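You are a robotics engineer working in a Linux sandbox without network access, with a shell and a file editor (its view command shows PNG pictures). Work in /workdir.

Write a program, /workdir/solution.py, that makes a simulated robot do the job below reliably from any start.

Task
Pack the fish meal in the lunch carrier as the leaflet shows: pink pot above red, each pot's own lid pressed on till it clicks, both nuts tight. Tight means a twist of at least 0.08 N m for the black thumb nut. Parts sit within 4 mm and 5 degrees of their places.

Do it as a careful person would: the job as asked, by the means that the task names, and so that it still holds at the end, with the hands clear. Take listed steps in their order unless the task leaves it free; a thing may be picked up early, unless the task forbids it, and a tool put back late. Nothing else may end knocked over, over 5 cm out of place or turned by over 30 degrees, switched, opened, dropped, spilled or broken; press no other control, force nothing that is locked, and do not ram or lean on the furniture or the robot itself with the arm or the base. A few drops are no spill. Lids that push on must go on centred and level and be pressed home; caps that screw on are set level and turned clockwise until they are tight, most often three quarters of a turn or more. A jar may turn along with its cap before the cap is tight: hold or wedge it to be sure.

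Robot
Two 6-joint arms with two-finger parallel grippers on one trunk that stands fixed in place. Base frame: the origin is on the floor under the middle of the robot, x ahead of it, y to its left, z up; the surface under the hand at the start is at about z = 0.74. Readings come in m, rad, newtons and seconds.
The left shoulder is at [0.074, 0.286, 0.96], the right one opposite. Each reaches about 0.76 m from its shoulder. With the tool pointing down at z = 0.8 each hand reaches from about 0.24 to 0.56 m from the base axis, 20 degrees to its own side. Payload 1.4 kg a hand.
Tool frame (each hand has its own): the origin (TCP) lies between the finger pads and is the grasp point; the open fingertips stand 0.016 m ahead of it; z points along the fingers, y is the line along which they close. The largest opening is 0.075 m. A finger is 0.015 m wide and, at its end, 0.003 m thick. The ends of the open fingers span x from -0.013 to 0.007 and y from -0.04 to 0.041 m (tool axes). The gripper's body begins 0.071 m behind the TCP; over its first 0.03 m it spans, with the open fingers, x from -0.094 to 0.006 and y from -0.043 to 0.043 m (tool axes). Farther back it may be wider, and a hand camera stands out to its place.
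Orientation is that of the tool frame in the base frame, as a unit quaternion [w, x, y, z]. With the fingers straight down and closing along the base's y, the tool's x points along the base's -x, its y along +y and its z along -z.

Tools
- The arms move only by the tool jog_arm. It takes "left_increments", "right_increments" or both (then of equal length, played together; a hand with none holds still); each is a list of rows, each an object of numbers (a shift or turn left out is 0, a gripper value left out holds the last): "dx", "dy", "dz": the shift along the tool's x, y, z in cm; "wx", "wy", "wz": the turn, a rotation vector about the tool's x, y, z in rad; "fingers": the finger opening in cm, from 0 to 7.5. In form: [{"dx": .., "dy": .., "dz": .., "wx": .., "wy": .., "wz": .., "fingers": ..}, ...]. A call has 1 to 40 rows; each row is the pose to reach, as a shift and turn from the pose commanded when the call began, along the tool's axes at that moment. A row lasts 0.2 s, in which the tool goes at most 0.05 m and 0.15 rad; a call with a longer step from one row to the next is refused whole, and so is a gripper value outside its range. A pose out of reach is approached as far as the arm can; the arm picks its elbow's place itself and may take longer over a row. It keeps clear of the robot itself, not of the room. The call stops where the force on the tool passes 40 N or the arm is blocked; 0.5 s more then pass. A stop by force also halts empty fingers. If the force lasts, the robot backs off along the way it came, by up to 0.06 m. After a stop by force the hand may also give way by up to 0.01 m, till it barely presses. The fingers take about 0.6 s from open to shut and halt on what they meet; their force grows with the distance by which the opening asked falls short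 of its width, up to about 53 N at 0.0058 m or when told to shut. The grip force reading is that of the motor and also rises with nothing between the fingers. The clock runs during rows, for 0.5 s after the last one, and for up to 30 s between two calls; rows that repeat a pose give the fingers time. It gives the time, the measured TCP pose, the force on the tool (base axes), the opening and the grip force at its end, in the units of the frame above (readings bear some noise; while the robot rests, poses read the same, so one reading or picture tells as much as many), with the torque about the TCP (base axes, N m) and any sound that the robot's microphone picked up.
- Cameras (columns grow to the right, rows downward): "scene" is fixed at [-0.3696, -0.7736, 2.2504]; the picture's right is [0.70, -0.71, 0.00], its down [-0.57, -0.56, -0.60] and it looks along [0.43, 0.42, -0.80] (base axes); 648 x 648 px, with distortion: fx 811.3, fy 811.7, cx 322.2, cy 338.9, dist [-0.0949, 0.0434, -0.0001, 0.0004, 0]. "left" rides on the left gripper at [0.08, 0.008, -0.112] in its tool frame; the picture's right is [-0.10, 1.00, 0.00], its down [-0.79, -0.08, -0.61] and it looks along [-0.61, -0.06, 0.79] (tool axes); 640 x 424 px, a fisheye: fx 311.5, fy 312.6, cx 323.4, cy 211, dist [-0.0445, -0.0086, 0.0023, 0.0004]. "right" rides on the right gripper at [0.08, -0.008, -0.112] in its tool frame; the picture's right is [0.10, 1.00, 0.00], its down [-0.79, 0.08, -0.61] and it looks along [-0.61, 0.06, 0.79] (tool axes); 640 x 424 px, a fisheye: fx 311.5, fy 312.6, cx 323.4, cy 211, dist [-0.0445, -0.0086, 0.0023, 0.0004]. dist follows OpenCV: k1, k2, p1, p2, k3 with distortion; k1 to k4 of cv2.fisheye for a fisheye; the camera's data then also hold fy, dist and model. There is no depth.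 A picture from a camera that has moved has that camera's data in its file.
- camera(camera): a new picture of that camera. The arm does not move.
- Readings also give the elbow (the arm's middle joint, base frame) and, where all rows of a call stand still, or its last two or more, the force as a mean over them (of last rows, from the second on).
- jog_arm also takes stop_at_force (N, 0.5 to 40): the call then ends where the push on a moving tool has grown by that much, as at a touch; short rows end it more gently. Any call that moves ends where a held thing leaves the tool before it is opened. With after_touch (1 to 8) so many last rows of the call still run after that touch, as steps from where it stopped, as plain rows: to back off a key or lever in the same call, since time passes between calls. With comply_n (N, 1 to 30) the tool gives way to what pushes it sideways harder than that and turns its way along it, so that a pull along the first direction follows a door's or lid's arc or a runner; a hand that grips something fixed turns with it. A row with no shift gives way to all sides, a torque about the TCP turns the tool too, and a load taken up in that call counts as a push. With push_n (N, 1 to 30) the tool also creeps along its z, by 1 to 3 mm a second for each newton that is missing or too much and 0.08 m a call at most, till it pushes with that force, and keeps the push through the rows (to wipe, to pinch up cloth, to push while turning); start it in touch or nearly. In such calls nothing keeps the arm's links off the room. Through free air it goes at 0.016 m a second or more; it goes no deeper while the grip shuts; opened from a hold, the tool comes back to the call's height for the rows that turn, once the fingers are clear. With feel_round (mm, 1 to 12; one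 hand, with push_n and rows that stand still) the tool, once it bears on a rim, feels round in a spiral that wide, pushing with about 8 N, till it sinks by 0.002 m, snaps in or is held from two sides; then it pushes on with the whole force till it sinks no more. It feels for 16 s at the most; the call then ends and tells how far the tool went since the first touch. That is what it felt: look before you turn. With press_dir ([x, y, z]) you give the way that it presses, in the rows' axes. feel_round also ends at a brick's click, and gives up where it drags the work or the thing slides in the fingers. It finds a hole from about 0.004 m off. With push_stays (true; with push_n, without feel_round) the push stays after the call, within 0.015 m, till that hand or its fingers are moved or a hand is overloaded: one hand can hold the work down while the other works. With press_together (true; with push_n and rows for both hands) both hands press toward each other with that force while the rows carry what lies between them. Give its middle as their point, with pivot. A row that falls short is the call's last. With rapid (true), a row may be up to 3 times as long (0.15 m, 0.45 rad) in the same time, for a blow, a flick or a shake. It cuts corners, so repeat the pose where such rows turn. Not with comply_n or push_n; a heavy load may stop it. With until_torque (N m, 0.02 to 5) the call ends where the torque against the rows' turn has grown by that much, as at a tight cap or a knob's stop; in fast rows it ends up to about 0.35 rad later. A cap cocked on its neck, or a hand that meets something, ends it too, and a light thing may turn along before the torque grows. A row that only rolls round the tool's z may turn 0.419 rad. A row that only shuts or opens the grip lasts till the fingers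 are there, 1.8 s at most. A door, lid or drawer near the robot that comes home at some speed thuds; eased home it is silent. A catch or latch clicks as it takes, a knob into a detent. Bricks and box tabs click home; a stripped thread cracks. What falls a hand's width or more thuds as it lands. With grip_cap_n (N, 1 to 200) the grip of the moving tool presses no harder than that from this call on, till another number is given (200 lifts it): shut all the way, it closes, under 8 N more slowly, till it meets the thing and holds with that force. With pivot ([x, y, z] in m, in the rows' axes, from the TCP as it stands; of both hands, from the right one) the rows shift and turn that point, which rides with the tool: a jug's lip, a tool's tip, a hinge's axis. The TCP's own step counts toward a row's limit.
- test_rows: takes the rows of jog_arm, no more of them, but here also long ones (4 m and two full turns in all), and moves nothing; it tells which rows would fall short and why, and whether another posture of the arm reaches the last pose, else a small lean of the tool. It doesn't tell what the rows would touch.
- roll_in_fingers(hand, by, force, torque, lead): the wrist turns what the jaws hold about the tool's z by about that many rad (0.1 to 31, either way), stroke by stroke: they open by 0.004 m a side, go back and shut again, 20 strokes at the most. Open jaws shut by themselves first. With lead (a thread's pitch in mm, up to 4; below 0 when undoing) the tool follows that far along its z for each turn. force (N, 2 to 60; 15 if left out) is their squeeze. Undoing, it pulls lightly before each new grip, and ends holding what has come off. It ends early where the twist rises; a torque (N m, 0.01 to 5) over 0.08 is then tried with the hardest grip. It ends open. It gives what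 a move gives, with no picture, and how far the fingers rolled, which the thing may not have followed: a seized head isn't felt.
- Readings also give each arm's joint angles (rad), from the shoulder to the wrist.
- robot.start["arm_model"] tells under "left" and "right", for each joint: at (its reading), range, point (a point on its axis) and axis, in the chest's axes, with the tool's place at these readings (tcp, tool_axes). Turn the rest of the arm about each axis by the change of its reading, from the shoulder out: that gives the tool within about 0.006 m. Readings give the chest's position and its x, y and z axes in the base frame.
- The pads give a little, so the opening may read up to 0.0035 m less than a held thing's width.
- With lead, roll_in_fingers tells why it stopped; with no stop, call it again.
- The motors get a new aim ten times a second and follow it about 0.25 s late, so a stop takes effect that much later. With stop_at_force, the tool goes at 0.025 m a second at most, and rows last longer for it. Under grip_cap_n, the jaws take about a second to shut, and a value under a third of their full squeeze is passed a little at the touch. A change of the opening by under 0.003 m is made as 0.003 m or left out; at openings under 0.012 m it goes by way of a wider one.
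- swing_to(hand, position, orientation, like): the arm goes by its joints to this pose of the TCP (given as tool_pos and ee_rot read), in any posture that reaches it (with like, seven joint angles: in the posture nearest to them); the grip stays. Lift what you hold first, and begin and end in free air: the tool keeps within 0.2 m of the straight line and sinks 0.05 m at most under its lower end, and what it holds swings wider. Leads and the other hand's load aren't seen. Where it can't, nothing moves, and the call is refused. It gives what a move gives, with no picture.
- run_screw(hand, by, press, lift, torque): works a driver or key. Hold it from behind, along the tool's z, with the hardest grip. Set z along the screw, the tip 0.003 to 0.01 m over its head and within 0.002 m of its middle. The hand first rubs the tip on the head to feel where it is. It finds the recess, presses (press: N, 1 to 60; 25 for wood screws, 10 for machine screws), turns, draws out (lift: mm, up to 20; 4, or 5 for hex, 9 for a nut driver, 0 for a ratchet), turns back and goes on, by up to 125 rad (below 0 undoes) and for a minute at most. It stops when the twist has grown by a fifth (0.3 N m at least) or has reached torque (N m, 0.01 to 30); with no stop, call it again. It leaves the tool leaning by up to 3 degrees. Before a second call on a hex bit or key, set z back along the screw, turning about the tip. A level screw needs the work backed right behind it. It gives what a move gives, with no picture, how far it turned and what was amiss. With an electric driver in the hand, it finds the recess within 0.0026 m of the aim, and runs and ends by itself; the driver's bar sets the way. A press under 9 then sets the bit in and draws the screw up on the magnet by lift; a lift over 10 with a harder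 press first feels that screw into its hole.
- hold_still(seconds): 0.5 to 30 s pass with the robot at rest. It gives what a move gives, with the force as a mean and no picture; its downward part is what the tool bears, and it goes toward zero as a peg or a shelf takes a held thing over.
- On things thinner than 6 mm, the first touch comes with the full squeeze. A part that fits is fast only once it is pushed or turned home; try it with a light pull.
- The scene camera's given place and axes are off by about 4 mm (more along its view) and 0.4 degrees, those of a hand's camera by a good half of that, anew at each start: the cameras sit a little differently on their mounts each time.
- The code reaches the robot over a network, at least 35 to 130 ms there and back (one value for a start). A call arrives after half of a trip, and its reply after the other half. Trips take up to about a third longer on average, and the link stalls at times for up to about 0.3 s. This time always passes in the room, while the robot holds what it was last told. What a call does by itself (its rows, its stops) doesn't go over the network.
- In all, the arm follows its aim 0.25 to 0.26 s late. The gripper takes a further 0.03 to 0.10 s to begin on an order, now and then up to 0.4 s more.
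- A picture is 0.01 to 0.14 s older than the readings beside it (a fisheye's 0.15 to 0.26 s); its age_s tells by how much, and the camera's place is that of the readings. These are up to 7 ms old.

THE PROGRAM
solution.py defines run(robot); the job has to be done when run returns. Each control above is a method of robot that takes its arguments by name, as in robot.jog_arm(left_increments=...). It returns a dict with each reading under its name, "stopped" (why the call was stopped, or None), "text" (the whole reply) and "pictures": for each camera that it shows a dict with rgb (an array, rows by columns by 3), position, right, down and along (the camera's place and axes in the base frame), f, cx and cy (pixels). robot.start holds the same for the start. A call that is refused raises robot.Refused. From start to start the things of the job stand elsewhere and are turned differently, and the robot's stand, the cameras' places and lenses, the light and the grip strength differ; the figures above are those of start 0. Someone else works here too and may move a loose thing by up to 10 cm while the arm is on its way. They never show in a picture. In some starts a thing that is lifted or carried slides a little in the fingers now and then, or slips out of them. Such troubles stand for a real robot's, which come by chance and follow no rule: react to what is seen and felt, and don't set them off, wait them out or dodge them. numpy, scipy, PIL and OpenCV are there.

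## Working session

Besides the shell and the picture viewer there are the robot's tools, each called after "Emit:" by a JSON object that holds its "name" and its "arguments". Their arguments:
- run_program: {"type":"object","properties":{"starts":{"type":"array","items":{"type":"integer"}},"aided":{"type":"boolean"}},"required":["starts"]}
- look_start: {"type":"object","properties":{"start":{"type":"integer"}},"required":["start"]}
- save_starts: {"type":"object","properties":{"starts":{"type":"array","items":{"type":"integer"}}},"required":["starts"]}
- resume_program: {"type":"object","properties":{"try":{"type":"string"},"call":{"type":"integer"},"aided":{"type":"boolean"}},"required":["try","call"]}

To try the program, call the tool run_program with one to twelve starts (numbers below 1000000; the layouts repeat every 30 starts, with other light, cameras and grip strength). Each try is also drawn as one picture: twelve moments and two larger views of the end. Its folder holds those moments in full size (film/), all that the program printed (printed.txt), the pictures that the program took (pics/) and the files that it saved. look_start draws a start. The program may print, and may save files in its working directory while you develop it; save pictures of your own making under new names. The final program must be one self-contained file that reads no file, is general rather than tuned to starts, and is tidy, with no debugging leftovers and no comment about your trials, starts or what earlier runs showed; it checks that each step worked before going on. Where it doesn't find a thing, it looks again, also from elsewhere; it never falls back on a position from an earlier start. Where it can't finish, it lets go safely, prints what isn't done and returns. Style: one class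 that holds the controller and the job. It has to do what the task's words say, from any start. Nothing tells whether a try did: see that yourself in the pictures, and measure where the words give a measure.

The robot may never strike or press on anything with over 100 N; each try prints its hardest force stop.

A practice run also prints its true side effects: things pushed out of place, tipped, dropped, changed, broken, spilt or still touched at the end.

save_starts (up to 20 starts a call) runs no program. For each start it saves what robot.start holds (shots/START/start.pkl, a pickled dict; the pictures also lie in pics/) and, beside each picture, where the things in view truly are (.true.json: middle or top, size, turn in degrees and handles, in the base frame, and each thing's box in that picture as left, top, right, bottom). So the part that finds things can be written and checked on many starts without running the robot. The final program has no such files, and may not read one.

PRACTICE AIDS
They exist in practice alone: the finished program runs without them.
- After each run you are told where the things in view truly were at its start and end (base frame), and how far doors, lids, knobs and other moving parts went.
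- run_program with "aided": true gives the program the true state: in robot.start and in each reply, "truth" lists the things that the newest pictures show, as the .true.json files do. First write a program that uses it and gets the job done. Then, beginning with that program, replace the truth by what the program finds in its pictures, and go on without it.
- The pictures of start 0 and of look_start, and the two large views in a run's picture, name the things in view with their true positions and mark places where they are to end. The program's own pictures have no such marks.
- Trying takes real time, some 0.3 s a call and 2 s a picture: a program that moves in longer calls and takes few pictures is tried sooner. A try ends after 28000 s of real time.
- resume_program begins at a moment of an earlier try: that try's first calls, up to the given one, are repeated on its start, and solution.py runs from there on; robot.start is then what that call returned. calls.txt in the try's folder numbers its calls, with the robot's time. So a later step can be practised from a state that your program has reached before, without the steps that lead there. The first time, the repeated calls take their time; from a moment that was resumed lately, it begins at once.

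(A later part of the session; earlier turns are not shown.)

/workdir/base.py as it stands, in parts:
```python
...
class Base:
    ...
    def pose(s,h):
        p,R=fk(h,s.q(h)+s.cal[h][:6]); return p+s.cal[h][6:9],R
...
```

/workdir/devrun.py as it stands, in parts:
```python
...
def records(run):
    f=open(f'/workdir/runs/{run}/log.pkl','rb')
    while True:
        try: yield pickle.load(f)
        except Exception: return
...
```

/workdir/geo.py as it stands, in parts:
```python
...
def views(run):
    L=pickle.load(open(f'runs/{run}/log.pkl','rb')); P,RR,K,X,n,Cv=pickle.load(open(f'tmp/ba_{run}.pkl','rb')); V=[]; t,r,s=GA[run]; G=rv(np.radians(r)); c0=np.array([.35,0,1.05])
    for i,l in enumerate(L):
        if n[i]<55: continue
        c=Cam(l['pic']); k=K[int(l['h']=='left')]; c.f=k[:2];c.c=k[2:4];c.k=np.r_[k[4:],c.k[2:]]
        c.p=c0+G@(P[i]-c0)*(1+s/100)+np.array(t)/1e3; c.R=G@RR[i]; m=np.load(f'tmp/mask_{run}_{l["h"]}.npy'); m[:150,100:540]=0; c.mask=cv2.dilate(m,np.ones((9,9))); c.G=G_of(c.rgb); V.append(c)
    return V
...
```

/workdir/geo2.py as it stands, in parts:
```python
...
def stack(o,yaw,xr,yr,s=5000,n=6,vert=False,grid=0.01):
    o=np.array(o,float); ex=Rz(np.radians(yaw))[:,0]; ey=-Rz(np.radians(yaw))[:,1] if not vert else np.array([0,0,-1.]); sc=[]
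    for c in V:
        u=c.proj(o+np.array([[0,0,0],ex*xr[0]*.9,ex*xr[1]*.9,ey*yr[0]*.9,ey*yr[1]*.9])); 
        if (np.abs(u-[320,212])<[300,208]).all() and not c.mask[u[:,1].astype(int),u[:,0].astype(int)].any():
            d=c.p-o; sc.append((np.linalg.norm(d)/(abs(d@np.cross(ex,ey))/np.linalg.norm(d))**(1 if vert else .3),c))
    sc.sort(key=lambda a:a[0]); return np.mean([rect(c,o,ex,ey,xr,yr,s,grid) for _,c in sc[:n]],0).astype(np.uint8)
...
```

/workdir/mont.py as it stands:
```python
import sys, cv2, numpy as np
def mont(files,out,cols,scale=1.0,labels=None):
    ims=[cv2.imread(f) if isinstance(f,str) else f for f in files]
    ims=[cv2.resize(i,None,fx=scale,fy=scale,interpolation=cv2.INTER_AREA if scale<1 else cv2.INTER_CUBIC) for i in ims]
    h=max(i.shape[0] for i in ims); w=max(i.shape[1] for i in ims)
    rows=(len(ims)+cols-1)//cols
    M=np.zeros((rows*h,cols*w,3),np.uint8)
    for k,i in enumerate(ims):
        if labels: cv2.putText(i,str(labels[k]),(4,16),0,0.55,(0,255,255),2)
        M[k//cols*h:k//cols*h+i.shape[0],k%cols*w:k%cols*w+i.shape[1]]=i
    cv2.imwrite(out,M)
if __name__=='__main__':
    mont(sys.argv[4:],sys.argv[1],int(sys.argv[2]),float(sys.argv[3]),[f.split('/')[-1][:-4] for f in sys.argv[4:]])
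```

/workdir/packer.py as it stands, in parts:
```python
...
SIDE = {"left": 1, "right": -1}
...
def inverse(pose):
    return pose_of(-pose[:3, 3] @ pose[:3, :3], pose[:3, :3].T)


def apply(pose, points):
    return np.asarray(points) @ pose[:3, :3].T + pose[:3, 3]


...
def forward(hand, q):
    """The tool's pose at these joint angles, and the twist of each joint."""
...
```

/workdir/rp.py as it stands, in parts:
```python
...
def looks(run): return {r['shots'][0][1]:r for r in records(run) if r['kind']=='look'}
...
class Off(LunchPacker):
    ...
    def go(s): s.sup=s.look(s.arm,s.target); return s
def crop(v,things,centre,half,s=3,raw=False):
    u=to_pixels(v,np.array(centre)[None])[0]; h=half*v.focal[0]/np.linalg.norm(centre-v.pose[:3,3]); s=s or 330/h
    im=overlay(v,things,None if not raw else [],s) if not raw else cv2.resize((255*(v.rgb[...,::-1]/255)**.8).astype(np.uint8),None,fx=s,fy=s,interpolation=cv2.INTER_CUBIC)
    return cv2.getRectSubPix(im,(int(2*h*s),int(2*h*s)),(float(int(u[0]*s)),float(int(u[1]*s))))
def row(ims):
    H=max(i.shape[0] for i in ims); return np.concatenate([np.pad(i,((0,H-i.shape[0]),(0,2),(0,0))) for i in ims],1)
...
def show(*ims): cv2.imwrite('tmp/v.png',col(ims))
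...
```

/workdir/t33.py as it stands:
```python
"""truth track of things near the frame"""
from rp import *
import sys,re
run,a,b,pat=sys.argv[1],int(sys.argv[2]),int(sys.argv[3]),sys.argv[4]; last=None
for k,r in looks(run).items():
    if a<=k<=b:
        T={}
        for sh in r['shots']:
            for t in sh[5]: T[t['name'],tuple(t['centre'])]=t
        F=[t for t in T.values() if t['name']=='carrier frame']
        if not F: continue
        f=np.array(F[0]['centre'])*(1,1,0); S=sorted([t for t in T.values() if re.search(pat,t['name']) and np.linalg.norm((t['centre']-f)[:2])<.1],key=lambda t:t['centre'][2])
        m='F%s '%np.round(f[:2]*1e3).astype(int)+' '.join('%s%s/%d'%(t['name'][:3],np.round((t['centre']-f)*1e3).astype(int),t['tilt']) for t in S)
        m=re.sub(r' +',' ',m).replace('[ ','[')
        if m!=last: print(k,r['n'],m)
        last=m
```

```bash
cd /workdir && cat > t37.py <<'E'
import sys
from dv import *
from devrun import records
run,a,b=sys.argv[1],int(sys.argv[2]),int(sys.argv[3]); hand=sys.argv[4]
line=''
R=[r for r in records(run) if r['kind']=='call' and a<=r['n']<=b+1]
for r,nx in zip(R,R[1:]):
    if r['control']=='jog_arm':
        k=[v for x,v in r['args'].items() if x.endswith('increments')][0]
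        q,_,aim,trim,load,width=r['arms'][hand]; sent=nx['arms'][hand][1]
        d=inverse(forward(hand,sent)[0])@forward(hand,q)[0]
        if 'fingers' in k[1]:
            if k[1]['fingers']==0: print(line); line=f"{r['n']} w{width*1e3:.1f} f{r['reply'][hand+'_grasp_force']:.0f} [{d[0,3]*1e3:.1f} {d[1,3]*1e3:.1f} {d[2,3]*1e3:.1f}]"
            else: line+=' open'
        elif k[0]>1:
            line+=f" | {(q-sent)[5]*10*SIDE[hand]:.2f} T{r['reply'][hand+'_ft_torque'][2]:.2f} [{d[0,3]*1e3:.1f} {d[1,3]*1e3:.1f}]"
        if r['extra']: line+=str(r['extra'])[:60]
print(line)
E
python3 t37.py 021_start0 1258 1506 left | cut -c1-200 | tail -32;  python3 t37.py 021_start0 1714 1945 left | cut -c1-200 | tail -16; python3 t33.py 021_start0 300 410 'frame|nut' | tail -32
```

```text
1292 w24.8 f15 [-0.5 -0.0 -1.3] | 0.05 T0.03 [-0.7 0.4] | 0.11 T0.01 [-0.8 -0.9] open | -0.06 T-0.03 [-1.1 1.5]
1300 w24.8 f15 [-0.6 -0.1 -1.2] | 0.08 T0.03 [-0.7 0.2] | 0.11 T0.01 [-1.3 -0.8] open | -0.02 T-0.03 [-0.1 1.3]
1306 w24.8 f16 [-1.0 0.1 -1.7] | 0.10 T0.01 [-1.0 -0.9] | 0.02 T0.06 [-1.6 -1.0] open | -0.01 T-0.08 [-0.4 1.6]
1312 w24.8 f16 [-1.1 0.4 -1.3] | 0.12 T0.08 [-0.9 0.5] | 0.07 T0.06 [-0.8 0.1] open | -0.02 T-0.03 [-1.4 2.5]
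1320 w24.8 f15 [0.1 0.7 -2.1] | 0.10 T0.01 [-0.3 -1.1] | 0.14 T0.05 [-1.4 -2.2] open | -0.02 T-0.04 [-0.7 1.1]
1326 w24.8 f15 [-1.4 -0.5 -2.2] | 0.12 T0.06 [-2.2 -1.1] | 0.11 T0.07 [-3.1 -2.3] open | -0.05 T0.01 [-0.7 2.1]
1332 w24.8 f15 [-1.9 0.0 -1.8] | 0.09 T0.07 [-2.5 0.3] | 0.12 T0.04 [-2.8 -1.3] open | -0.02 T0.04 [-1.4 1.8]
1340 w24.8 f15 [-0.9 -0.4 -0.7] | 0.12 T0.06 [-1.4 -0.2] | 0.10 T0.04 [-1.9 -1.4] open | -0.05 T0.00 [-1.3 2.2]
1346 w24.8 f15 [-2.3 0.7 -2.7] | 0.13 T0.03 [-2.7 -0.8] | 0.09 T0.09 [-2.6 -0.7] open | -0.00 T-0.06 [-1.2 0.0]
1352 w24.8 f14 [-1.4 0.1 -2.8] | 0.08 T0.04 [-1.6 0.4] | 0.09 T0.04 [-2.0 -1.3] open | -0.06 T0.02 [-0.3 1.7]
1360 w24.8 f15 [-0.9 1.1 -2.4] | 0.10 T0.02 [-0.5 0.3] | 0.05 T0.03 [-0.8 -1.2] open | -0.06 T-0.02 [-0.7 1.3]
1366 w24.8 f15 [-1.0 0.7 -1.2] | 0.07 T0.07 [-0.5 1.0] | 0.04 T0.08 [-0.7 0.0] open | -0.02 T-0.04 [-1.0 1.7]
1372 w24.8 f15 [-1.2 0.5 -1.6] | 0.10 T0.06 [-1.5 0.7] | 0.10 T0.07 [-0.8 -0.0] open | -0.05 T-0.03 [-1.8 1.3]
1380 w24.8 f15 [-0.6 1.1 -1.5] | 0.06 T0.04 [-0.3 0.3] | 0.07 T0.07 [-0.2 0.4] open | -0.06 T0.02 [-0.6 1.8]
1386 w24.8 f15 [-0.6 0.8 -1.9] | 0.08 T0.04 [-0.7 0.7] | 0.06 T0.06 [-0.1 0.3] open | -0.05 T-0.06 [-2.1 2.2]
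1392 w24.8 f13 [-1.3 1.0 -2.7] | 0.09 T0.05 [-1.1 0.3] | 0.07 T0.09 [-0.6 0.3] open | -0.03 T-0.04 [-1.2 1.3]
1400 w24.8 f16 [-0.9 0.3 -2.1] | 0.15 T0.05 [-0.8 0.1] | 0.06 T0.06 [-0.7 -0.1] open | 0.00 T0.00 [-0.9 1.1]
1406 w24.8 f15 [-1.7 0.7 -2.5] | 0.09 T0.07 [-1.5 1.1] | 0.08 T0.01 [-1.2 -0.0] open | -0.02 T0.03 [-0.7 1.3]
1412 w24.8 f15 [-1.3 0.9 -2.0] | 0.08 T0.05 [-1.3 0.9] | 0.11 T0.09 [-0.7 0.4] open | -0.07 T0.02 [-1.2 1.1]
1420 w24.8 f15 [-1.5 0.9 -2.9] | 0.07 T0.02 [-1.6 1.1] | 0.04 T0.07 [-1.5 0.1] open | -0.04 T-0.01 [-0.7 1.6]
1426 w24.8 f15 [-0.8 1.2 -2.6] | 0.11 T0.03 [-0.6 0.6] | 0.09 T0.08 [-0.7 -0.4] open | -0.05 T-0.05 [-0.2 1.4]
1432 w24.8 f14 [-0.6 0.7 -3.2] | 0.07 T0.04 [-0.4 0.9] | 0.08 T0.07 [0.1 0.1] open | -0.05 T-0.04 [-1.7 2.6]
1440 w24.8 f14 [-0.2 0.5 -3.2] | 0.08 T0.07 [-0.3 -0.9] | 0.09 T0.02 [-0.9 -1.9] open | -0.04 T-0.03 [-1.5 3.2]
1446 w24.8 f15 [-1.4 0.1 -3.3] | 0.15 T0.09 [-1.9 -0.1] | 0.12 T-0.02 [-3.2 -2.0] open | -0.05 T-0.06 [-1.2 1.9]
1452 w24.8 f14 [-1.8 1.0 -2.3] | 0.07 T0.04 [-1.4 0.6] | 0.12 T0.06 [-1.7 -0.8] open | -0.04 T0.01 [-1.6 2.7]
1460 w24.8 f14 [-1.2 -0.6 -2.5] | 0.05 T0.08 [-1.7 -0.7] | 0.04 T0.03 [-2.4 -1.9] open | -0.03 T-0.02 [-1.4 2.1]
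1466 w24.8 f14 [-1.0 -0.2 -3.5] | 0.09 T0.05 [-1.4 -0.4] | 0.02 T0.06 [-1.8 -1.2] open | -0.08 T-0.08 [-1.0 1.6]
1472 w24.8 f15 [-1.7 -0.0 -2.8] | 0.12 T0.03 [-1.8 -0.3] | 0.06 T0.05 [-2.2 -0.8] open | -0.07 T-0.03 [-0.5 2.1]
1480 w24.8 f14 [-2.4 0.0 -3.3] | 0.06 T0.08 [-2.6 -0.2] | 0.08 T0.05 [-3.1 -1.4] open | -0.06 T0.00 [-1.3 1.7]
1486 w24.8 f15 [-2.0 0.3 -3.2] | 0.12 T0.05 [-2.1 0.2] | 0.11 T0.03 [-2.2 -0.8] open | -0.06 T-0.06 [-1.1 2.3]
1492 w24.8 f15 [-1.8 0.9 -2.6] | 0.09 T0.04 [-1.5 0.8] | 0.27 T0.16 [-1.2 -0.1] open | -0.09 T-0.04 [-2.3 2.7]
1500 w25.2 f15 [-1.6 0.3 -1.6] | 0.28 T0.26 [-2.4 0.8] open
1822 w25.2 f10 [-1.5 1.5 -2.0] | 0.02 T0.05 [-1.3 1.7] | -0.00 T0.05 [-0.5 1.0] | 0.05 T0.03 [-0.4 0.7] open | -0.14 T0.00 [-1.5 4.0]
1831 w24.8 f14 [-1.8 0.6 -2.9] | 0.01 T0.04 [-2.3 0.6] | -0.01 T-0.01 [-2.1 -0.1] | 0.02 T0.06 [-2.4 -0.3] open | -0.11 T-0.05 [-2.6 3.6]
1838 w25.2 f10 [-2.6 0.5 -2.1] | 0.03 T0.04 [-2.9 1.0] | 0.01 T0.04 [-2.4 0.4] | 0.02 T0.04 [-2.8 -0.0] open | -0.11 T-0.02 [-1.7 3.1]
1845 w24.8 f13 [-2.3 0.9 -1.6] | -0.00 T0.05 [-2.5 1.3] | -0.02 T0.05 [-1.5 1.0] | -0.04 T0.07 [-1.8 -0.0] open | -0.18 T-0.02 [-2.2 4.0]
1854 w25.2 f9 [-1.9 0.7 -1.2] | 0.05 T0.02 [-2.2 0.2] | -0.01 T0.06 [-2.3 -0.5] | 0.01 T0.04 [-2.4 -0.8] open | -0.16 T0.02 [-2.2 3.6]
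1861 w24.8 f13 [-2.8 0.6 -2.2] | 0.02 T0.04 [-3.0 0.4] | 0.04 T0.04 [-2.9 0.2] | 0.07 T-0.01 [-3.0 -0.3] open | -0.17 T-0.06 [-2.4 2.6]
1868 w25.2 f8 [-2.8 1.0 -1.6] | 0.03 T0.07 [-2.9 0.8] | -0.01 T0.04 [-2.7 0.2] | -0.03 T0.04 [-2.6 -0.2] open | -0.14 T-0.02 [-2.8 2.9]
1877 w24.8 f13 [-3.0 0.3 -1.6] | 0.03 T0.06 [-3.4 0.4] | 0.05 T0.05 [-3.5 -0.2] | 0.03 T0.04 [-3.9 -0.4] open | -0.14 T-0.05 [-2.2 2.8]
1884 w25.2 f14 [-2.6 0.5 -1.5] | 0.01 T0.01 [-3.3 0.7] | 0.06 T0.12 [-3.0 -0.3] | 0.00 T0.06 [-2.8 -0.1] open | -0.11 T-0.02 [-2.0 3.0]
1891 w24.8 f13 [-2.8 0.8 -1.5] | -0.01 T0.02 [-3.1 1.2] | 0.01 T0.04 [-2.8 0.5] | -0.01 T0.05 [-2.7 -0.3] open | -0.12 T-0.02 [-1.5 3.2]
1900 w25.2 f8 [-2.5 0.8 -1.3] | -0.03 T0.10 [-2.5 1.4] | -0.01 T0.06 [-2.1 0.4] | 0.05 T0.01 [-2.1 0.2] open | -0.11 T-0.03 [-1.9 2.4]
1907 w24.8 f13 [-2.8 1.7 -1.0] | 0.02 T0.05 [-2.3 1.5] | 0.04 T0.02 [-1.7 0.7] | -0.01 T-0.02 [-1.8 0.4] open | -0.14 T0.00 [-2.5 3.2]
1914 w25.2 f9 [-3.2 2.0 -1.2] | 0.01 T0.02 [-2.5 1.8] | -0.04 T0.09 [-1.9 0.7] | 0.03 T0.01 [-1.7 0.4] open | -0.13 T-0.03 [-3.3 3.1]
1923 w24.8 f14 [-2.7 0.8 -1.7] | -0.04 T0.04 [-2.9 0.5] | -0.05 T0.03 [-2.8 -0.3] | -0.01 T0.06 [-2.9 -0.6] open | -0.17 T-0.03 [-2.5 3.2]
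1930 w25.2 f9 [-3.2 0.7 -1.6] | -0.00 T0.06 [-3.4 1.1] | 0.08 T0.11 [-3.0 0.2] | 0.01 T0.04 [-0.8 -0.4] open | -0.16 T0.00 [-2.7 3.2]
1937 w25.2 f8 [-2.7 1.5 -1.3] | 0.16 T0.06 [-6.3 1.3] | -0.03 T0.03 [-13.3 2.6]
312 1338 F[338 12] car[0 0 833]/0 bla[51 -51 923]/0
314 1358 F[338 12] car[0 0 833]/0 bla[52 -51 923]/0
316 1378 F[339 12] car[0 0 833]/0 bla[51 -51 922]/0
318 1398 F[339 12] car[0 0 833]/0 bla[52 -50 922]/0
320 1418 F[339 12] car[0 0 833]/0 bla[52 -50 921]/0
322 1438 F[340 12] car[0 0 833]/0 bla[52 -50 921]/0
324 1458 F[340 12] car[0 0 833]/0 bla[53 -49 920]/0
326 1478 F[341 12] car[0 0 833]/0 bla[54 -48 920]/0
328 1498 F[342 13] car[0 0 833]/0 bla[54 -47 919]/0
330 1512 F[342 13] car[0 0 833]/0 bla[55 -47 919]/0
356 1595 F[342 13] car[0 0 833]/0 bla[55 -47 919]/0 bla[-54 44 949]/2
358 1603 F[342 13] car[0 0 833]/0 bla[55 -47 919]/0 bla[-55 46 947]/0
360 1608 F[342 13] car[0 0 833]/0 bla[55 -47 919]/0 bla[-55 45 940]/0 bla[-55 46 940]/0
362 1616 F[342 13] car[0 0 833]/0 bla[55 -47 919]/0 bla[-54 45 939]/0
364 1620 F[342 13] car[0 0 833]/0 bla[55 -47 919]/0 bla[-54 45 939]/1
366 1626 F[342 13] car[0 0 833]/0 bla[55 -47 919]/0 bla[-55 49 935]/1 bla[-56 49 936]/1
368 1635 F[342 13] car[0 0 833]/0 bla[55 -47 919]/0 bla[-56 47 937]/0
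370 1647 F[342 13] car[0 0 833]/0 bla[55 -47 919]/0 bla[-55 46 925]/0
372 1652 F[342 13] car[0 0 833]/0 bla[55 -47 919]/0 bla[-51 47 941]/1 bla[-51 47 942]/1
374 1660 F[342 13] car[0 0 833]/0 bla[55 -47 919]/0 bla[-52 47 942]/0 bla[-52 47 943]/0
376 1667 F[342 13] car[0 0 833]/0 bla[55 -47 919]/0 bla[-54 45 941]/0
378 1677 F[342 13] car[0 0 833]/0 bla[55 -47 919]/0 bla[-55 46 939]/0
380 1689 F[342 13] car[0 0 833]/0 bla[55 -47 919]/0 bla[-55 46 925]/0
388 1737 F[341 13] car[0 0 833]/0 bla[54 -47 919]/0 bla[-54 48 925]/0
390 1760 F[341 13] car[0 0 833]/0 bla[53 -48 919]/0 bla[-54 49 924]/0
392 1783 F[340 14] car[0 0 833]/0 bla[53 -49 919]/0 bla[-53 49 923]/0
394 1806 F[340 14] car[0 0 833]/0 bla[52 -49 919]/0 bla[-53 50 923]/0
396 1829 F[339 15] car[0 0 833]/0 bla[51 -51 919]/0 bla[-51 50 922]/0
398 1852 F[338 15] car[0 0 833]/0 bla[51 -51 919]/0 bla[-50 51 921]/0
400 1875 F[338 16] car[0 0 833]/0 bla[49 -53 919]/0 bla[-50 52 921]/0
402 1898 F[337 16] car[0 0 833]/0 bla[48 -53 919]/0 bla[-48 53 920]/0
404 1921 F[336 16] car[0 0 833]/0 bla[48 -54 919]/0 bla[-47 55 920]/0
```

```bash
cd /workdir && cat t32.py t25.py; python3 t32.py 021 . 2>&1 | cut -c1-170 | head -120
```

```text
"""the looks that decide 'seated'"""
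import re,sys,glob
for d in sorted(glob.glob('runs/%s*'%sys.argv[1])):
    L=open(d+'/live.txt').read().split('\n'); print(d)
    for i,l in enumerate(L):
        m=re.search(r'miss \[(.*?)\] side (\S+)',l)
        if m and 'steer' in L[i-1] and float(m.group(1).split()[2])<9 and re.search(sys.argv[2],l):
            st=re.search(r'(True|False) \[(.*?)\]',L[i-1]); nx=next(x for x in L[i+1:] if 'look' in x or not x)
            g=re.search(r'#(\d+) (.*) sup (\S+).* z (\S+) tilt (\S+) \| held (\S+).* tilt (\S+) miss',l); t=re.search(r'tilt (\d+) rel (\[.*\]) htilt (\d+)',l)
            print('  #%s %s sup %s z %s tilt %s held %s tilt %s'%g.groups(),'miss',m.group(1).split(),m.group(2),'lag',st.group(2).split()[2],t and 'T tilt %s/%s rel %s'%(t.group(1),t.group(3),t.group(2)),'OK' if 'miss' not in nx else 'RETRY')
"""per-curve visibility and offsets in close-ups"""
from rp import *
import sys,collections
def names(t,v):
    out=[]; eye=v.pose[:3,3]
    for own,row in zip(t.shape.drums,drums_of([t])):
        if not row[9]: continue
        x,y,z=np.round(own[:3]*1e3,1); L,r,b=np.round(own[6:9]*1e3,1); w=f'x{abs(x):g} ' if x else f'y{abs(y):g} ' if y else ''
        if row[9]==2: out+=[f'{w}bead r{r} out',f'{w}bead r{r} in']; continue
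        for size,lev in [(r,L),(b,L)]+[(r,0),(b,0)]*bool(row[6]>MM):
            if size: out.append(f'{w}ring r{size} z{z+lev:g}')
        if np.linalg.norm(np.cross(row[3:6],eye-row[:3]))>1.2*row[7] and row[6]>MM: out.append(f'{w}flank r{r} z{z:g}')
    return out+['edge %d'%(i%2) for i in range(len(t.shape.edges))]
def gather(S,t,v,D):
    l=outline(t,v,D)
    if not l: return
    N=names(t,v); cs=list(curves_of(t,v)); pts=np.concatenate([c[0] for c in cs]); px=to_pixels(v,pts); idx=np.argmin(np.linalg.norm(px[None]-l.pixels[:,None],axis=2),1); pts=pts[idx]
    m=edge_match(l,v.edges[0])[0]; steps=np.arange(-8,9)*.25
    f=sample(v.edges[0],l.pixels[:,None]+steps[:,None]*l.normals[:,None]); x,y=l.normals.T; prof=np.maximum(f[...,0]*(x*x-y*y)[:,None]+f[...,1]*(2*x*y)[:,None],0)
    mm=np.linalg.norm(pts-v.pose[:3,3],axis=1)/v.focal[0]*1e3
    for c in np.unique(l.curve):
        k=np.flatnonzero(l.curve==c); mid=cs[c][0].mean(0); rad=pts[k]-mid; rad/=np.linalg.norm(rad,axis=1)[:,None]; tow=(v.pose[:3,3]-mid)*[1,1,0]; tow/=np.linalg.norm(tow); cosn=rad@tow
        if 'flank' in N[c]: rad=rad*[1,1,0]
        sg=np.sign(np.einsum('ni,nij,nj->n',l.normals[k],l.motion[k,:,:3],rad))
        for i,cn,g in zip(k,cosn,sg):
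            sec='-' if 'flank' in N[c] or 'edge' in N[c] else 'near' if cn>.5 else 'far' if cn<-.5 else 'side'
            G=np.arange(-10,11)*.2; S[t.kind,N[c],sec].append(np.interp(G,steps*mm[i],prof[i] if g>0 else prof[i][::-1],np.nan,np.nan))
def report(S):
    for kind in SHAPES:
        for nm in dict.fromkeys(k[1] for k in S if k[0]==kind):
            msg=''
            for sec in('near','side','far','-'):
                a=np.array(S.get((kind,nm,sec),[]))
                if len(a)>30:
                    p=np.nanmean(a,0); p[np.isfinite(a).mean(0)<.5]=0; i=p.argmax(); msg+=f' {sec} n{len(a):5d} m {p[10]:.2f} peak {p[i]:.2f} at {(i-10)*.2:+.1f} |'
                elif sec!='-' and 'ring' in nm: msg+=' '*39+'|'
            print(f'{kind:10s}{nm:24s}{msg}')
if __name__=='__main__':
    import warnings; warnings.simplefilter('ignore')
    S=collections.defaultdict(list)
    for run in sys.argv[2:]:
        L=looks(run); seen=collections.Counter()
        for k in L:
            o=Off(run,k); key=(o.target and o.target.kind,o.arm.held and o.arm.held.kind); seen[key]+=1
            if seen[key]>int(sys.argv[1]): continue
            o.go(); D=drums_of(o.things)
            if o.sup>.25:
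                for t in {id(t):t for t in (o.target,o.arm.held) if t}.values(): gather(S,t,o.views[0],D)
    report(S)
runs/021_start0
  #41 frame sup 0.33 z 750.0 tilt 0.8 held 0.31 tilt 0.4 miss ['0.8', '-2.', '-6.6'] 2.0 lag 8.1 T tilt 0/0 rel [-0.3 -0.6 -7.1] OK
  #59 frame sup 0.36 z 742.8 tilt 0.5 held 0.40 tilt 0.2 miss ['-1.', '-1.3', '0.8'] 2.0 lag 8. T tilt 0/1 rel [-0.5 -0.4 -0.7] OK
  #75 cup tier sup 0.38 z 797.6 tilt 1.1 held 0.36 tilt 0.5 miss ['0.4', '1.4', '0.'] 1.4 lag 8.7 T tilt 0/1 rel [-0.1 -0.   0. ] OK
  #91 cup tier sup 0.39 z 797.3 tilt 0.9 held 0.32 tilt 0.3 miss ['0.7', '-0.6', '0.'] 0.9 lag 7.9 T tilt 0/1 rel [-0.4  0.2  0.1] OK
  #109 red pot sup 0.38 z 801.1 tilt 0.8 held 0.39 tilt 0.6 miss ['0.2', '-0.3', '0.7'] 0.4 lag 8.7 T tilt 0/1 rel [ 0.3 -1.5 -0.3] OK
  #127 yellow pot sup 0.41 z 801.6 tilt 1.1 held 0.51 tilt 0.0 miss ['-0.', '0.6', '1.6'] 0.6 lag 9.2 T tilt 1/1 rel [ 0.1 -0.7  0.6] OK
  #145 frame sup 0.36 z 742.2 tilt 0.3 held 0.38 tilt 1.4 miss ['0.3', '-1.4', '1.7'] 1.1 lag 9. T tilt 0/1 rel [-0.4  0.6  0.1] OK
  #170 cup tier sup 0.34 z 843.3 tilt 1.1 held 0.33 tilt 0.4 miss ['0.5', '0.6', '0.6'] 0.8 lag 8.6 T tilt 0/1 rel [ 0.3 -1.1  0.5] OK
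  #186 cup tier sup 0.35 z 843.4 tilt 0.9 held 0.34 tilt 0.2 miss ['-0.8', '0.5', '0.1'] 0.9 lag 7.8 T tilt 0/1 rel [ 0.1 -0.5 -0. ] OK
  #204 pink pot sup 0.38 z 847.5 tilt 0.8 held 0.50 tilt 0.1 miss ['0.9', '-0.8', '0.7'] 1.2 lag 8.7 T tilt 0/1 rel [ 0.9 -1.   0.7] OK
  #224 green pot sup 0.37 z 848.1 tilt 1.3 held 0.44 tilt 0.2 miss ['0.8', '1.', '0.7'] 1.2 lag 9.9 T tilt 0/1 rel [ 0.8 -0.4  0.7] OK
  #242 cup tier sup 0.32 z 845.4 tilt 0.1 held 0.57 tilt 0.6 miss ['1.7', '-0.7', '-4.3'] 1.8 lag 7.7 T tilt 0/0 rel [ 0.6 -1.7 -3.8] OK
  #264 frame sup 0.32 z 743.8 tilt 1.8 held 0.26 tilt 0.1 miss ['-0.2', '1.2', '4.8'] 1.8 lag 11.4 T tilt 0/0 rel [-1.2 -0.8  0.7] RETRY
  #280 frame sup 0.32 z 743.4 tilt 1.8 held 0.27 tilt 0.3 miss ['-0.2', '1.7', '1.2'] 2.0 lag 9.9 T tilt 0/0 rel [-1.1 -0.9  1.1] OK
  #298 frame sup 0.34 z 739.3 tilt 1.3 held 0.28 tilt 0.2 miss ['0.7', '0.2', '-0.9'] 0.7 lag 7.7 T tilt 0/0 rel [ 0.2  1.  -0.3] OK
  #370 frame sup 0.33 z 740.1 tilt 1.5 held 0.39 tilt 1.0 miss ['-1.8', '-1.7', '3.'] 2.5 lag 8.4 T tilt 0/0 rel [ 1.1 -0.1  4.2] RETRY
  #380 frame sup 0.33 z 740.4 tilt 1.7 held 0.44 tilt 0.2 miss ['-2.5', '1.2', '0.'] 2.8 lag 8.7 T tilt 0/0 rel [0.8 2.1 1.7] OK
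runs/021_start1
  #41 frame sup 0.33 z 748.1 tilt 1.5 held 0.36 tilt 0.4 miss ['2.8', '-5.9', '-4.'] 6.6 lag 6.2 T tilt 0/0 rel [ 1.8 -3.3 -4.5] RETRY
  #51 frame sup 0.32 z 748.7 tilt 1.4 held 0.35 tilt 0.7 miss ['2.8', '-6.8', '-4.3'] 7.3 lag 6.7 T tilt 0/0 rel [ 1.4 -3.4 -4.9] RETRY
  #67 frame sup 0.31 z 748.0 tilt 0.8 held 0.37 tilt 0.4 miss ['1.9', '-5.2', '-3.7'] 5.4 lag 7.4 T tilt 0/0 rel [ 1.2 -2.9 -4.2] RETRY
  #77 frame sup 0.32 z 747.6 tilt 1.6 held 0.35 tilt 0.5 miss ['-0.3', '-5.9', '-3.4'] 5.6 lag 6.3 T tilt 0/0 rel [ 0.3 -2.7 -4. ] RETRY
  #99 frame sup 0.32 z 751.6 tilt 0.3 held 0.33 tilt 0.2 miss ['0.4', '0.4', '-6.9'] 1.1 lag 8.3 T tilt 0/0 rel [-0.5 -0.3 -7.4] OK
  #124 frame sup 0.28 z 747.3 tilt 1.3 held 0.39 tilt 0.4 miss ['0.9', '-6.4', '-3.3'] 6.4 lag 7.1 T tilt 0/0 rel [ 1.  -3.1 -3.8] RETRY
  #134 frame sup 0.29 z 747.2 tilt 1.5 held 0.38 tilt 0.4 miss ['1.3', '-6.8', '-3.'] 6.9 lag 6.5 T tilt 0/0 rel [ 1.  -3.3 -3.5] RETRY
  #148 frame sup 0.31 z 747.2 tilt 1.7 held 0.38 tilt 0.4 miss ['1.8', '-6.7', '-3.2'] 7.1 lag 10.6 T tilt 0/0 rel [ 1.  -2.6 -3.7] RETRY
  #158 frame sup 0.31 z 746.2 tilt 2.1 held 0.37 tilt 0.5 miss ['1.5', '-8.2', '-2.5'] 8.3 lag 10.7 T tilt 0/0 rel [ 1.2 -3.5 -3.1] RETRY
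  #186 frame sup 0.32 z 750.3 tilt 0.4 held 0.36 tilt 0.2 miss ['1.2', '-0.1', '-7.'] 1.4 lag 10.2 T tilt 0/0 rel [ 0.1  0.7 -7.6] OK
  #202 frame sup 0.35 z 744.0 tilt 0.8 held 0.43 tilt 0.2 miss ['-0.3', '-2.4', '3.3'] 3.6 lag 9.8 T tilt 0/1 rel [ 0.1 -0.1 -0.2] RETRY
  #214 frame sup 0.34 z 744.3 tilt 0.6 held 0.43 tilt 0.4 miss ['0.2', '-2.', '3.4'] 2.4 lag 9.9 T tilt 0/1 rel [ 0.1 -0.  -1.1] RETRY
  #228 frame sup 0.36 z 743.4 tilt 0.7 held 0.42 tilt 0.6 miss ['-0.2', '-1.2', '1.9'] 1.2 lag 9.4 T tilt 1/1 rel [-1.4  0.3  0.4] OK
  #244 cup tier sup 0.39 z 796.4 tilt 0.7 held 0.30 tilt 0.4 miss ['1.3', '0.2', '0.1'] 1.3 lag 8. T tilt 0/0 rel [0.4 0.3 0.1] OK
  #268 cup tier sup 0.37 z 796.8 tilt 0.4 held 0.32 tilt 0.6 miss ['0.4', '-0.6', '0.2'] 0.7 lag 8.2 T tilt 0/1 rel [-1.1  0.5  0.2] OK
  #284 red pot sup 0.36 z 800.5 tilt 0.6 held 0.45 tilt 0.7 miss ['0.2', '0.3', '0.8'] 0.3 lag 8.8 T tilt 0/1 rel [ 0.3 -0.8  0.8] OK
  #304 yellow pot sup 0.38 z 800.7 tilt 0.8 held 0.49 tilt 0.2 miss ['0.9', '-0.2', '1.2'] 0.9 lag 8.9 T tilt 0/1 rel [ 1.1 -1.4  1.2] OK
  #326 frame sup 0.37 z 742.8 tilt 0.4 held 0.39 tilt 0.6 miss ['0.', '-0.9', '0.8'] 0.9 lag 8.5 T tilt 0/0 rel [-0.8  1.   0.3] OK
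  #342 cup tier sup 0.35 z 842.7 tilt 0.8 held 0.31 tilt 0.4 miss ['1.1', '0.7', '0.2'] 1.3 lag 8.3 T tilt 0/0 rel [ 0.3 -0.4  0.2] OK
  #358 cup tier sup 0.34 z 842.3 tilt 0.5 held 0.38 tilt 0.2 miss ['0.3', '-0.9', '0.6'] 0.9 lag 8.5 T tilt 0/1 rel [-0.3  0.4  0.6] OK
  #376 pink pot sup 0.36 z 846.6 tilt 1.0 held 0.54 tilt 0.5 miss ['-0.', '0.', '1.1'] 0.0 lag 8.5 T tilt 0/1 rel [ 0.1 -0.2  1.1] OK
  #394 green pot sup 0.38 z 846.9 tilt 1.1 held 0.51 tilt 0.1 miss ['0.2', '0.7', '1.3'] 0.7 lag 9.4 T tilt 0/1 rel [0.3 0.4 1.3] OK
  #412 cup tier sup 0.33 z 845.5 tilt 0.3 held 0.54 tilt 0.4 miss ['0.5', '-0.7', '-3.6'] 0.9 lag 7.6 T tilt 0/0 rel [ 0.5 -0.5 -3.1] OK
  #428 frame sup 0.33 z 743.5 tilt 2.0 held 0.31 tilt 1.2 miss ['0.5', '1.6', '1.'] 1.7 lag 8.1 T tilt 0/1 rel [-0.7 -0.5 -0. ] OK
runs/021_start12
  #41 frame sup 0.28 z 750.3 tilt 0.5 held 0.32 tilt 0.4 miss ['1.9', '-0.7', '-7.5'] 1.9 lag 8.1 T tilt 0/0 rel [-0.7 -0.9 -8. ] OK
  #57 frame sup 0.36 z 741.4 tilt 0.3 held 0.35 tilt 0.5 miss ['-0.9', '1.3', '0.5'] 1.9 lag 8.9 T tilt 0/0 rel [-0.4  1.3 -0. ] OK
  #77 cup tier sup 0.34 z 795.6 tilt 0.8 held 0.26 tilt 0.1 miss ['1.2', '0.6', '0.3'] 1.3 lag 8.2 T tilt 0/1 rel [-0.3  0.4  0.2] OK
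  #93 cup tier sup 0.36 z 795.2 tilt 0.7 held 0.32 tilt 0.1 miss ['0.2', '-0.2', '-0.'] 0.3 lag 7.8 T tilt 0/0 rel [-0.5  0.2  0.1] OK
  #109 red pot sup 0.35 z 799.5 tilt 0.5 held 0.40 tilt 0.8 miss ['0.1', '0.1', '0.9'] 0.1 lag 8.8 T tilt 0/1 rel [ 0.1 -1.   0.9] OK
  #127 yellow pot sup 0.39 z 799.1 tilt 0.7 held 0.52 tilt 0.3 miss ['0.5', '0.6', '1.3'] 0.8 lag 9.2 T tilt 0/1 rel [0.6 0.4 1.3] OK
  #145 frame sup 0.33 z 743.0 tilt 0.8 held 0.38 tilt 1.0 miss ['0.1', '0.5', '0.5'] 1.3 lag 8.4 T tilt 0/2 rel [ 1.2 -0.  -2. ] OK
  #170 cup tier sup 0.32 z 841.6 tilt 0.8 held 0.32 tilt 0.1 miss ['0.6', '0.4', '0.7'] 0.8 lag 8.8 T tilt 0/1 rel [ -1.    0.2 -45.4] OK
  #188 cup tier sup 0.35 z 841.5 tilt 0.5 held 0.34 tilt 0.0 miss ['-0.2', '0.1', '0.2'] 0.2 lag 8.7 T tilt 0/0 rel [ -0.9   0.5 -45.9] OK
  #206 pink pot sup 0.37 z 844.7 tilt 0.8 held 0.47 tilt 0.3 miss ['0.4', '0.4', '1.5'] 0.5 lag 9.3 T tilt 0/1 rel [-0.5  0.2  1.4] OK
  #224 green pot sup 0.35 z 846.1 tilt 1.2 held 0.46 tilt 0.8 miss ['1.1', '-0.3', '1.4'] 1.1 lag 10.5 T tilt 0/1 rel [ 0.1 -0.5  0.4] OK
  #242 cup tier sup 0.31 z 843.7 tilt 0.4 held 0.55 tilt 0.5 miss ['0.7', '-0.5', '-3.6'] 0.8 lag 7.8 T tilt 0/0 rel [ 0.8 -0.6 -3.1] OK
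  #258 frame sup 0.29 z 741.4 tilt 1.1 held 0.25 tilt 0.2 miss ['-0.8', '1.3', '-0.6'] 1.8 lag 7.8 T tilt 0/1 rel [ 0.6 -1.  -1.6] OK
runs/021_start2
  #41 frame sup 0.34 z 745.3 tilt 1.3 held 0.38 tilt 0.4 miss ['2.', '-6.3', '-3.2'] 6.5 lag 7.7 T tilt 0/0 rel [ 1.6 -3.  -3.8] RETRY
  #57 frame sup 0.29 z 746.0 tilt 0.6 held 0.37 tilt 0.4 miss ['1.9', '-4.3', '-3.1'] 4.6 lag 8.4 T tilt 0/0 rel [ 1.3 -2.4 -3.6] RETRY
  #67 frame sup 0.31 z 746.0 tilt 0.3 held 0.37 tilt 0.2 miss ['0.9', '-3.8', '-3.3'] 4.1 lag 7.8 T tilt 0/0 rel [ 0.7 -3.2 -3.8] RETRY
  #83 frame sup 0.33 z 749.8 tilt 0.1 held 0.34 tilt 0.2 miss ['-0.6', '0.2', '-7.1'] 0.5 lag 6.2 T tilt 0/0 rel [-0.6  1.3 -7.6] OK
  #105 frame sup 0.37 z 741.4 tilt 0.2 held 0.43 tilt 0.1 miss ['-0.', '-1.2', '0.4'] 1.9 lag 8.6 T tilt 0/0 rel [-0.3  0.2 -0.1] OK
  #128 frame sup 0.38 z 743.0 tilt 1.0 held 0.34 tilt 0.0 miss ['2.5', '-1.1', '-1.1'] 2.9 lag 9.2 T tilt 0/0 rel [ 1.  -0.3 -1.6] OK
  #153 frame sup 0.32 z 741.0 tilt 0.4 held 0.38 tilt 1.2 miss ['0.5', '0.4', '1.8'] 1.2 lag 9.8 T tilt 0/1 rel [-0.5 -0.4  0.3] OK
runs/021_start3
  #39 frame sup 0.35 z 752.5 tilt 0.6 held 0.34 tilt 0.4 miss ['0.4', '-0.8', '-7.5'] 1.1 lag 6.5 T tilt 0/0 rel [-0.4 -0.7 -8. ] OK
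  #57 frame sup 0.33 z 746.1 tilt 0.9 held 0.42 tilt 0.1 miss ['0.8', '-2.2', '0.'] 2.6 lag 6.8 T tilt 0/1 rel [-0.3 -0.8 -1.5] OK
  #75 cup tier sup 0.39 z 796.1 tilt 0.5 held 0.36 tilt 0.1 miss ['1.2', '0.5', '0.'] 1.3 lag 7.9 T tilt 0/0 rel [-0.4  0.4 -0.1] OK
  #91 cup tier sup 0.39 z 796.6 tilt 0.5 held 0.29 tilt 0.4 miss ['-0.1', '-0.7', '-0.5'] 0.7 lag 7.9 T tilt 0/0 rel [-0.7  0.3 -0.3] OK
  #107 red pot sup 0.41 z 800.0 tilt 0.5 held 0.39 tilt 0.7 miss ['-0.3', '-0.1', '0.4'] 0.3 lag 8.5 T tilt 0/0 rel [ 0.8 -1.2  0.4] OK
  #125 yellow pot sup 0.39 z 800.0 tilt 0.4 held 0.56 tilt 0.1 miss ['0.9', '0.8', '1.4'] 1.2 lag 9.1 T tilt 0/1 rel [1.  0.8 1.4] OK
  #143 frame sup 0.35 z 744.4 tilt 0.4 held 0.40 tilt 0.4 miss ['0.6', '-0.4', '-0.2'] 0.7 lag 7.6 T tilt 0/0 rel [-1.1  0.5 -0.7] OK
  #161 cup tier sup 0.36 z 842.4 tilt 0.5 held 0.34 tilt 0.2 miss ['1.2', '0.7', '-0.1'] 1.4 lag 8.4 T tilt 0/0 rel [ 0.5  0.7 -0.3] OK
  #183 cup tier sup 0.37 z 842.6 tilt 0.1 held 0.40 tilt 0.5 miss ['-0.6', '-0.3', '-0.2'] 0.7 lag 8.4 T tilt 0/0 rel [-0.1  0.7 -0.2] OK
  #199 pink pot sup 0.40 z 846.3 tilt 0.5 held 0.49 tilt 0.2 miss ['-0.6', '0.4', '0.8'] 0.7 lag 9. T tilt 0/0 rel [-0.5  0.3  0.8] OK
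  #219 green pot sup 0.39 z 846.5 tilt 0.6 held 0.46 tilt 0.1 miss ['0.5', '0.6', '0.6'] 0.8 lag 8.9 T tilt 0/0 rel [0.5 0.5 0.6] OK
  #237 cup tier sup 0.30 z 843.8 tilt 0.5 held 0.53 tilt 0.2 miss ['0.8', '-0.2', '-0.4'] 0.8 lag 7.7 T tilt 0/1 rel [ 0.7  0.1 -0.9] OK
  #259 frame sup 0.35 z 743.7 tilt 0.3 held 0.34 tilt 2.9 miss ['0.1', '-0.2', '-0.1'] 0.8 lag 9.9 T tilt 0/2 rel [-1.2 -0.9 -2.1] OK
  #281 frame sup 0.33 z 742.6 tilt 0.5 held 0.46 tilt 0.5 miss ['-2.4', '-1.3', '-0.8'] 2.7 lag 9. T tilt 0/0 rel [-0.9 -0.8 -0.5] OK
runs/021_start9
  #35 frame sup 0.32 z 750.0 tilt 1.6 held 0.30 tilt 0.8 miss ['2.4', '-4.', '-6.6'] 4.3 lag 7.6 T tilt 0/0 rel [ 0.5 -1.2 -7.2] RETRY
  #51 frame sup 0.31 z 747.6 tilt 1.5 held 0.35 tilt 0.7 miss ['3.9', '-5.7', '-3.9'] 6.6 lag 6.3 T tilt 0/0 rel [ 2.1 -3.2 -4.4] RETRY
  #67 frame sup 0.33 z 749.7 tilt 0.4 held 0.38 tilt 0.5 miss ['-0.2', '-0.2', '-7.1'] 0.4 lag 8.5 T tilt 0/0 rel [-0.7  0.5 -7.6] OK
  #89 frame sup 0.36 z 742.4 tilt 0.3 held 0.38 tilt 0.5 miss ['-0.8', '0.3', '-0.2'] 1.0 lag 8.7 T tilt 0/0 rel [-0.4  0.8 -0.7] OK
  #105 cup tier sup 0.35 z 797.1 tilt 1.1 held 0.38 tilt 0.4 miss ['0.3', '0.8', '0.5'] 0.9 lag 8.7 T tilt 0/1 rel [-0.4 -0.2  0.4] OK
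  #121 cup tier sup 0.36 z 797.8 tilt 1.2 held 0.30 tilt 0.6 miss ['-0.7', '0.4', '-0.1'] 0.8 lag 8.3 T tilt 0/1 rel [-0.3  0.6 -0.1] OK
  #139 red pot sup 0.35 z 801.6 tilt 1.0 held 0.36 tilt 0.4 miss ['-0.1', '0.7', '0.6'] 0.7 lag 8.7 T tilt 0/1 rel [0.1 0.4 0.6] OK
  #163 yellow pot sup 0.36 z 802.0 tilt 1.3 held 0.59 tilt 0.7 miss ['0.4', '0.8', '0.9'] 0.8 lag 9.3 T tilt 0/1 rel [-0.6  0.4  0.9] OK
  #185 frame sup 0.34 z 742.3 tilt 0.8 held 0.37 tilt 0.7 miss ['0.7', '-0.9', '-0.4'] 1.5 lag 7.3 T tilt 0/0 rel [ 0.   0.5 -1. ] OK
  #204 frame sup 0.35 z 742.5 tilt 0.8 held 0.36 tilt 0.8 miss ['1.1', '0.4', '1.8'] 0.8 lag 9.2 T tilt 0/2 rel [-0.2  1.4 -0.7] OK
  #227 frame sup 0.35 z 742.7 tilt 0.7 held 0.35 tilt 0.3 miss ['-0.1', '-0.9', '1.1'] 0.9 lag 8.3 T tilt 0/1 rel [-0.8  1.3 -0.4] OK
  #243 cup tier sup 0.34 z 843.9 tilt 1.1 held 0.44 tilt 0.5 miss ['0.7', '1.2', '0.3'] 1.4 lag 8.8 T tilt 0/1 rel [-0.  -0.9  0.3] OK
  #259 cup tier sup 0.35 z 843.8 tilt 1.1 held 0.44 tilt 0.6 miss ['0.7', '0.4', '-0.'] 0.8 lag 8.3 T tilt 0/1 rel [ 0.1 -0.4 -0.1] OK
  #275 pink pot sup 0.33 z 847.8 tilt 1.1 held 0.50 tilt 1.1 miss ['1.2', '0.5', '2.5'] 1.3 lag 10.3 T tilt 5/2 rel [ 2.2 -0.9  1.5] OK
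  #304 pink pot sup 0.31 z 847.0 tilt 1.0 held 0.46 tilt 2.3 miss ['0.9', '-0.', '2.7'] 0.9 lag 10.5 T tilt 5/3 rel [ 2.9 -1.4  1.7] RETRY
  #316 pink pot sup 0.33 z 847.9 tilt 1.5 held 0.46 tilt 0.5 miss ['0.6', '-0.3', '3.'] 0.6 lag 10.6 T tilt 5/3 rel [ 1.8 -1.6  2. ] RETRY
  #326 pink pot sup 0.32 z 847.8 tilt 1.1 held 0.52 tilt 1.9 miss ['0.8', '-0.1', '2.3'] 0.8 lag 10.1 T tilt 5/3 rel [ 0.8 -1.5  1.3] OK
```

```bash
cd /workdir && cat t30.py; python3 - <<'E'
from rp import *
R=[]
for run,k in (('021_start3',39),('021_start3',31)):
    L=looks(run); k=min(L,key=lambda x:abs(x-k)); o=Off(run,k); o.go(); f=o.stack[0]; print(k,f.pose[:3,3],o.sup)
    R.append(row([cv2.resize(crop(o.views[1],o.stack+[o.arm.held],apply(f.pose,[0,0,0.03]),.1,0,raw),(760,760),interpolation=cv2.INTER_AREA) for raw in (True,False)]))
show(*R)
E
```

```text
from rp import *
import sys
run=sys.argv[1]; R=[]
half=float(sys.argv[2])
for k in map(int,sys.argv[3:]):
    o=Off(run,k).go(); c=(o.arm.held or o.target); T=[c]; m=apply(c.pose,[0,0,c.shape.height/2]); v=o.views[0]
    R.append(col([cv2.resize(crop(v,T,m,half,0,raw),(560,560),interpolation=cv2.INTER_AREA) for raw in(True,False)])); print(k,o.sup,tilt_of(c.pose)/DEG)
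show(row(R))
39 [0.34 0.   0.75] 0.3505540015279163
31 [ 0.34 -0.    0.75] 0.4779921934450222
```

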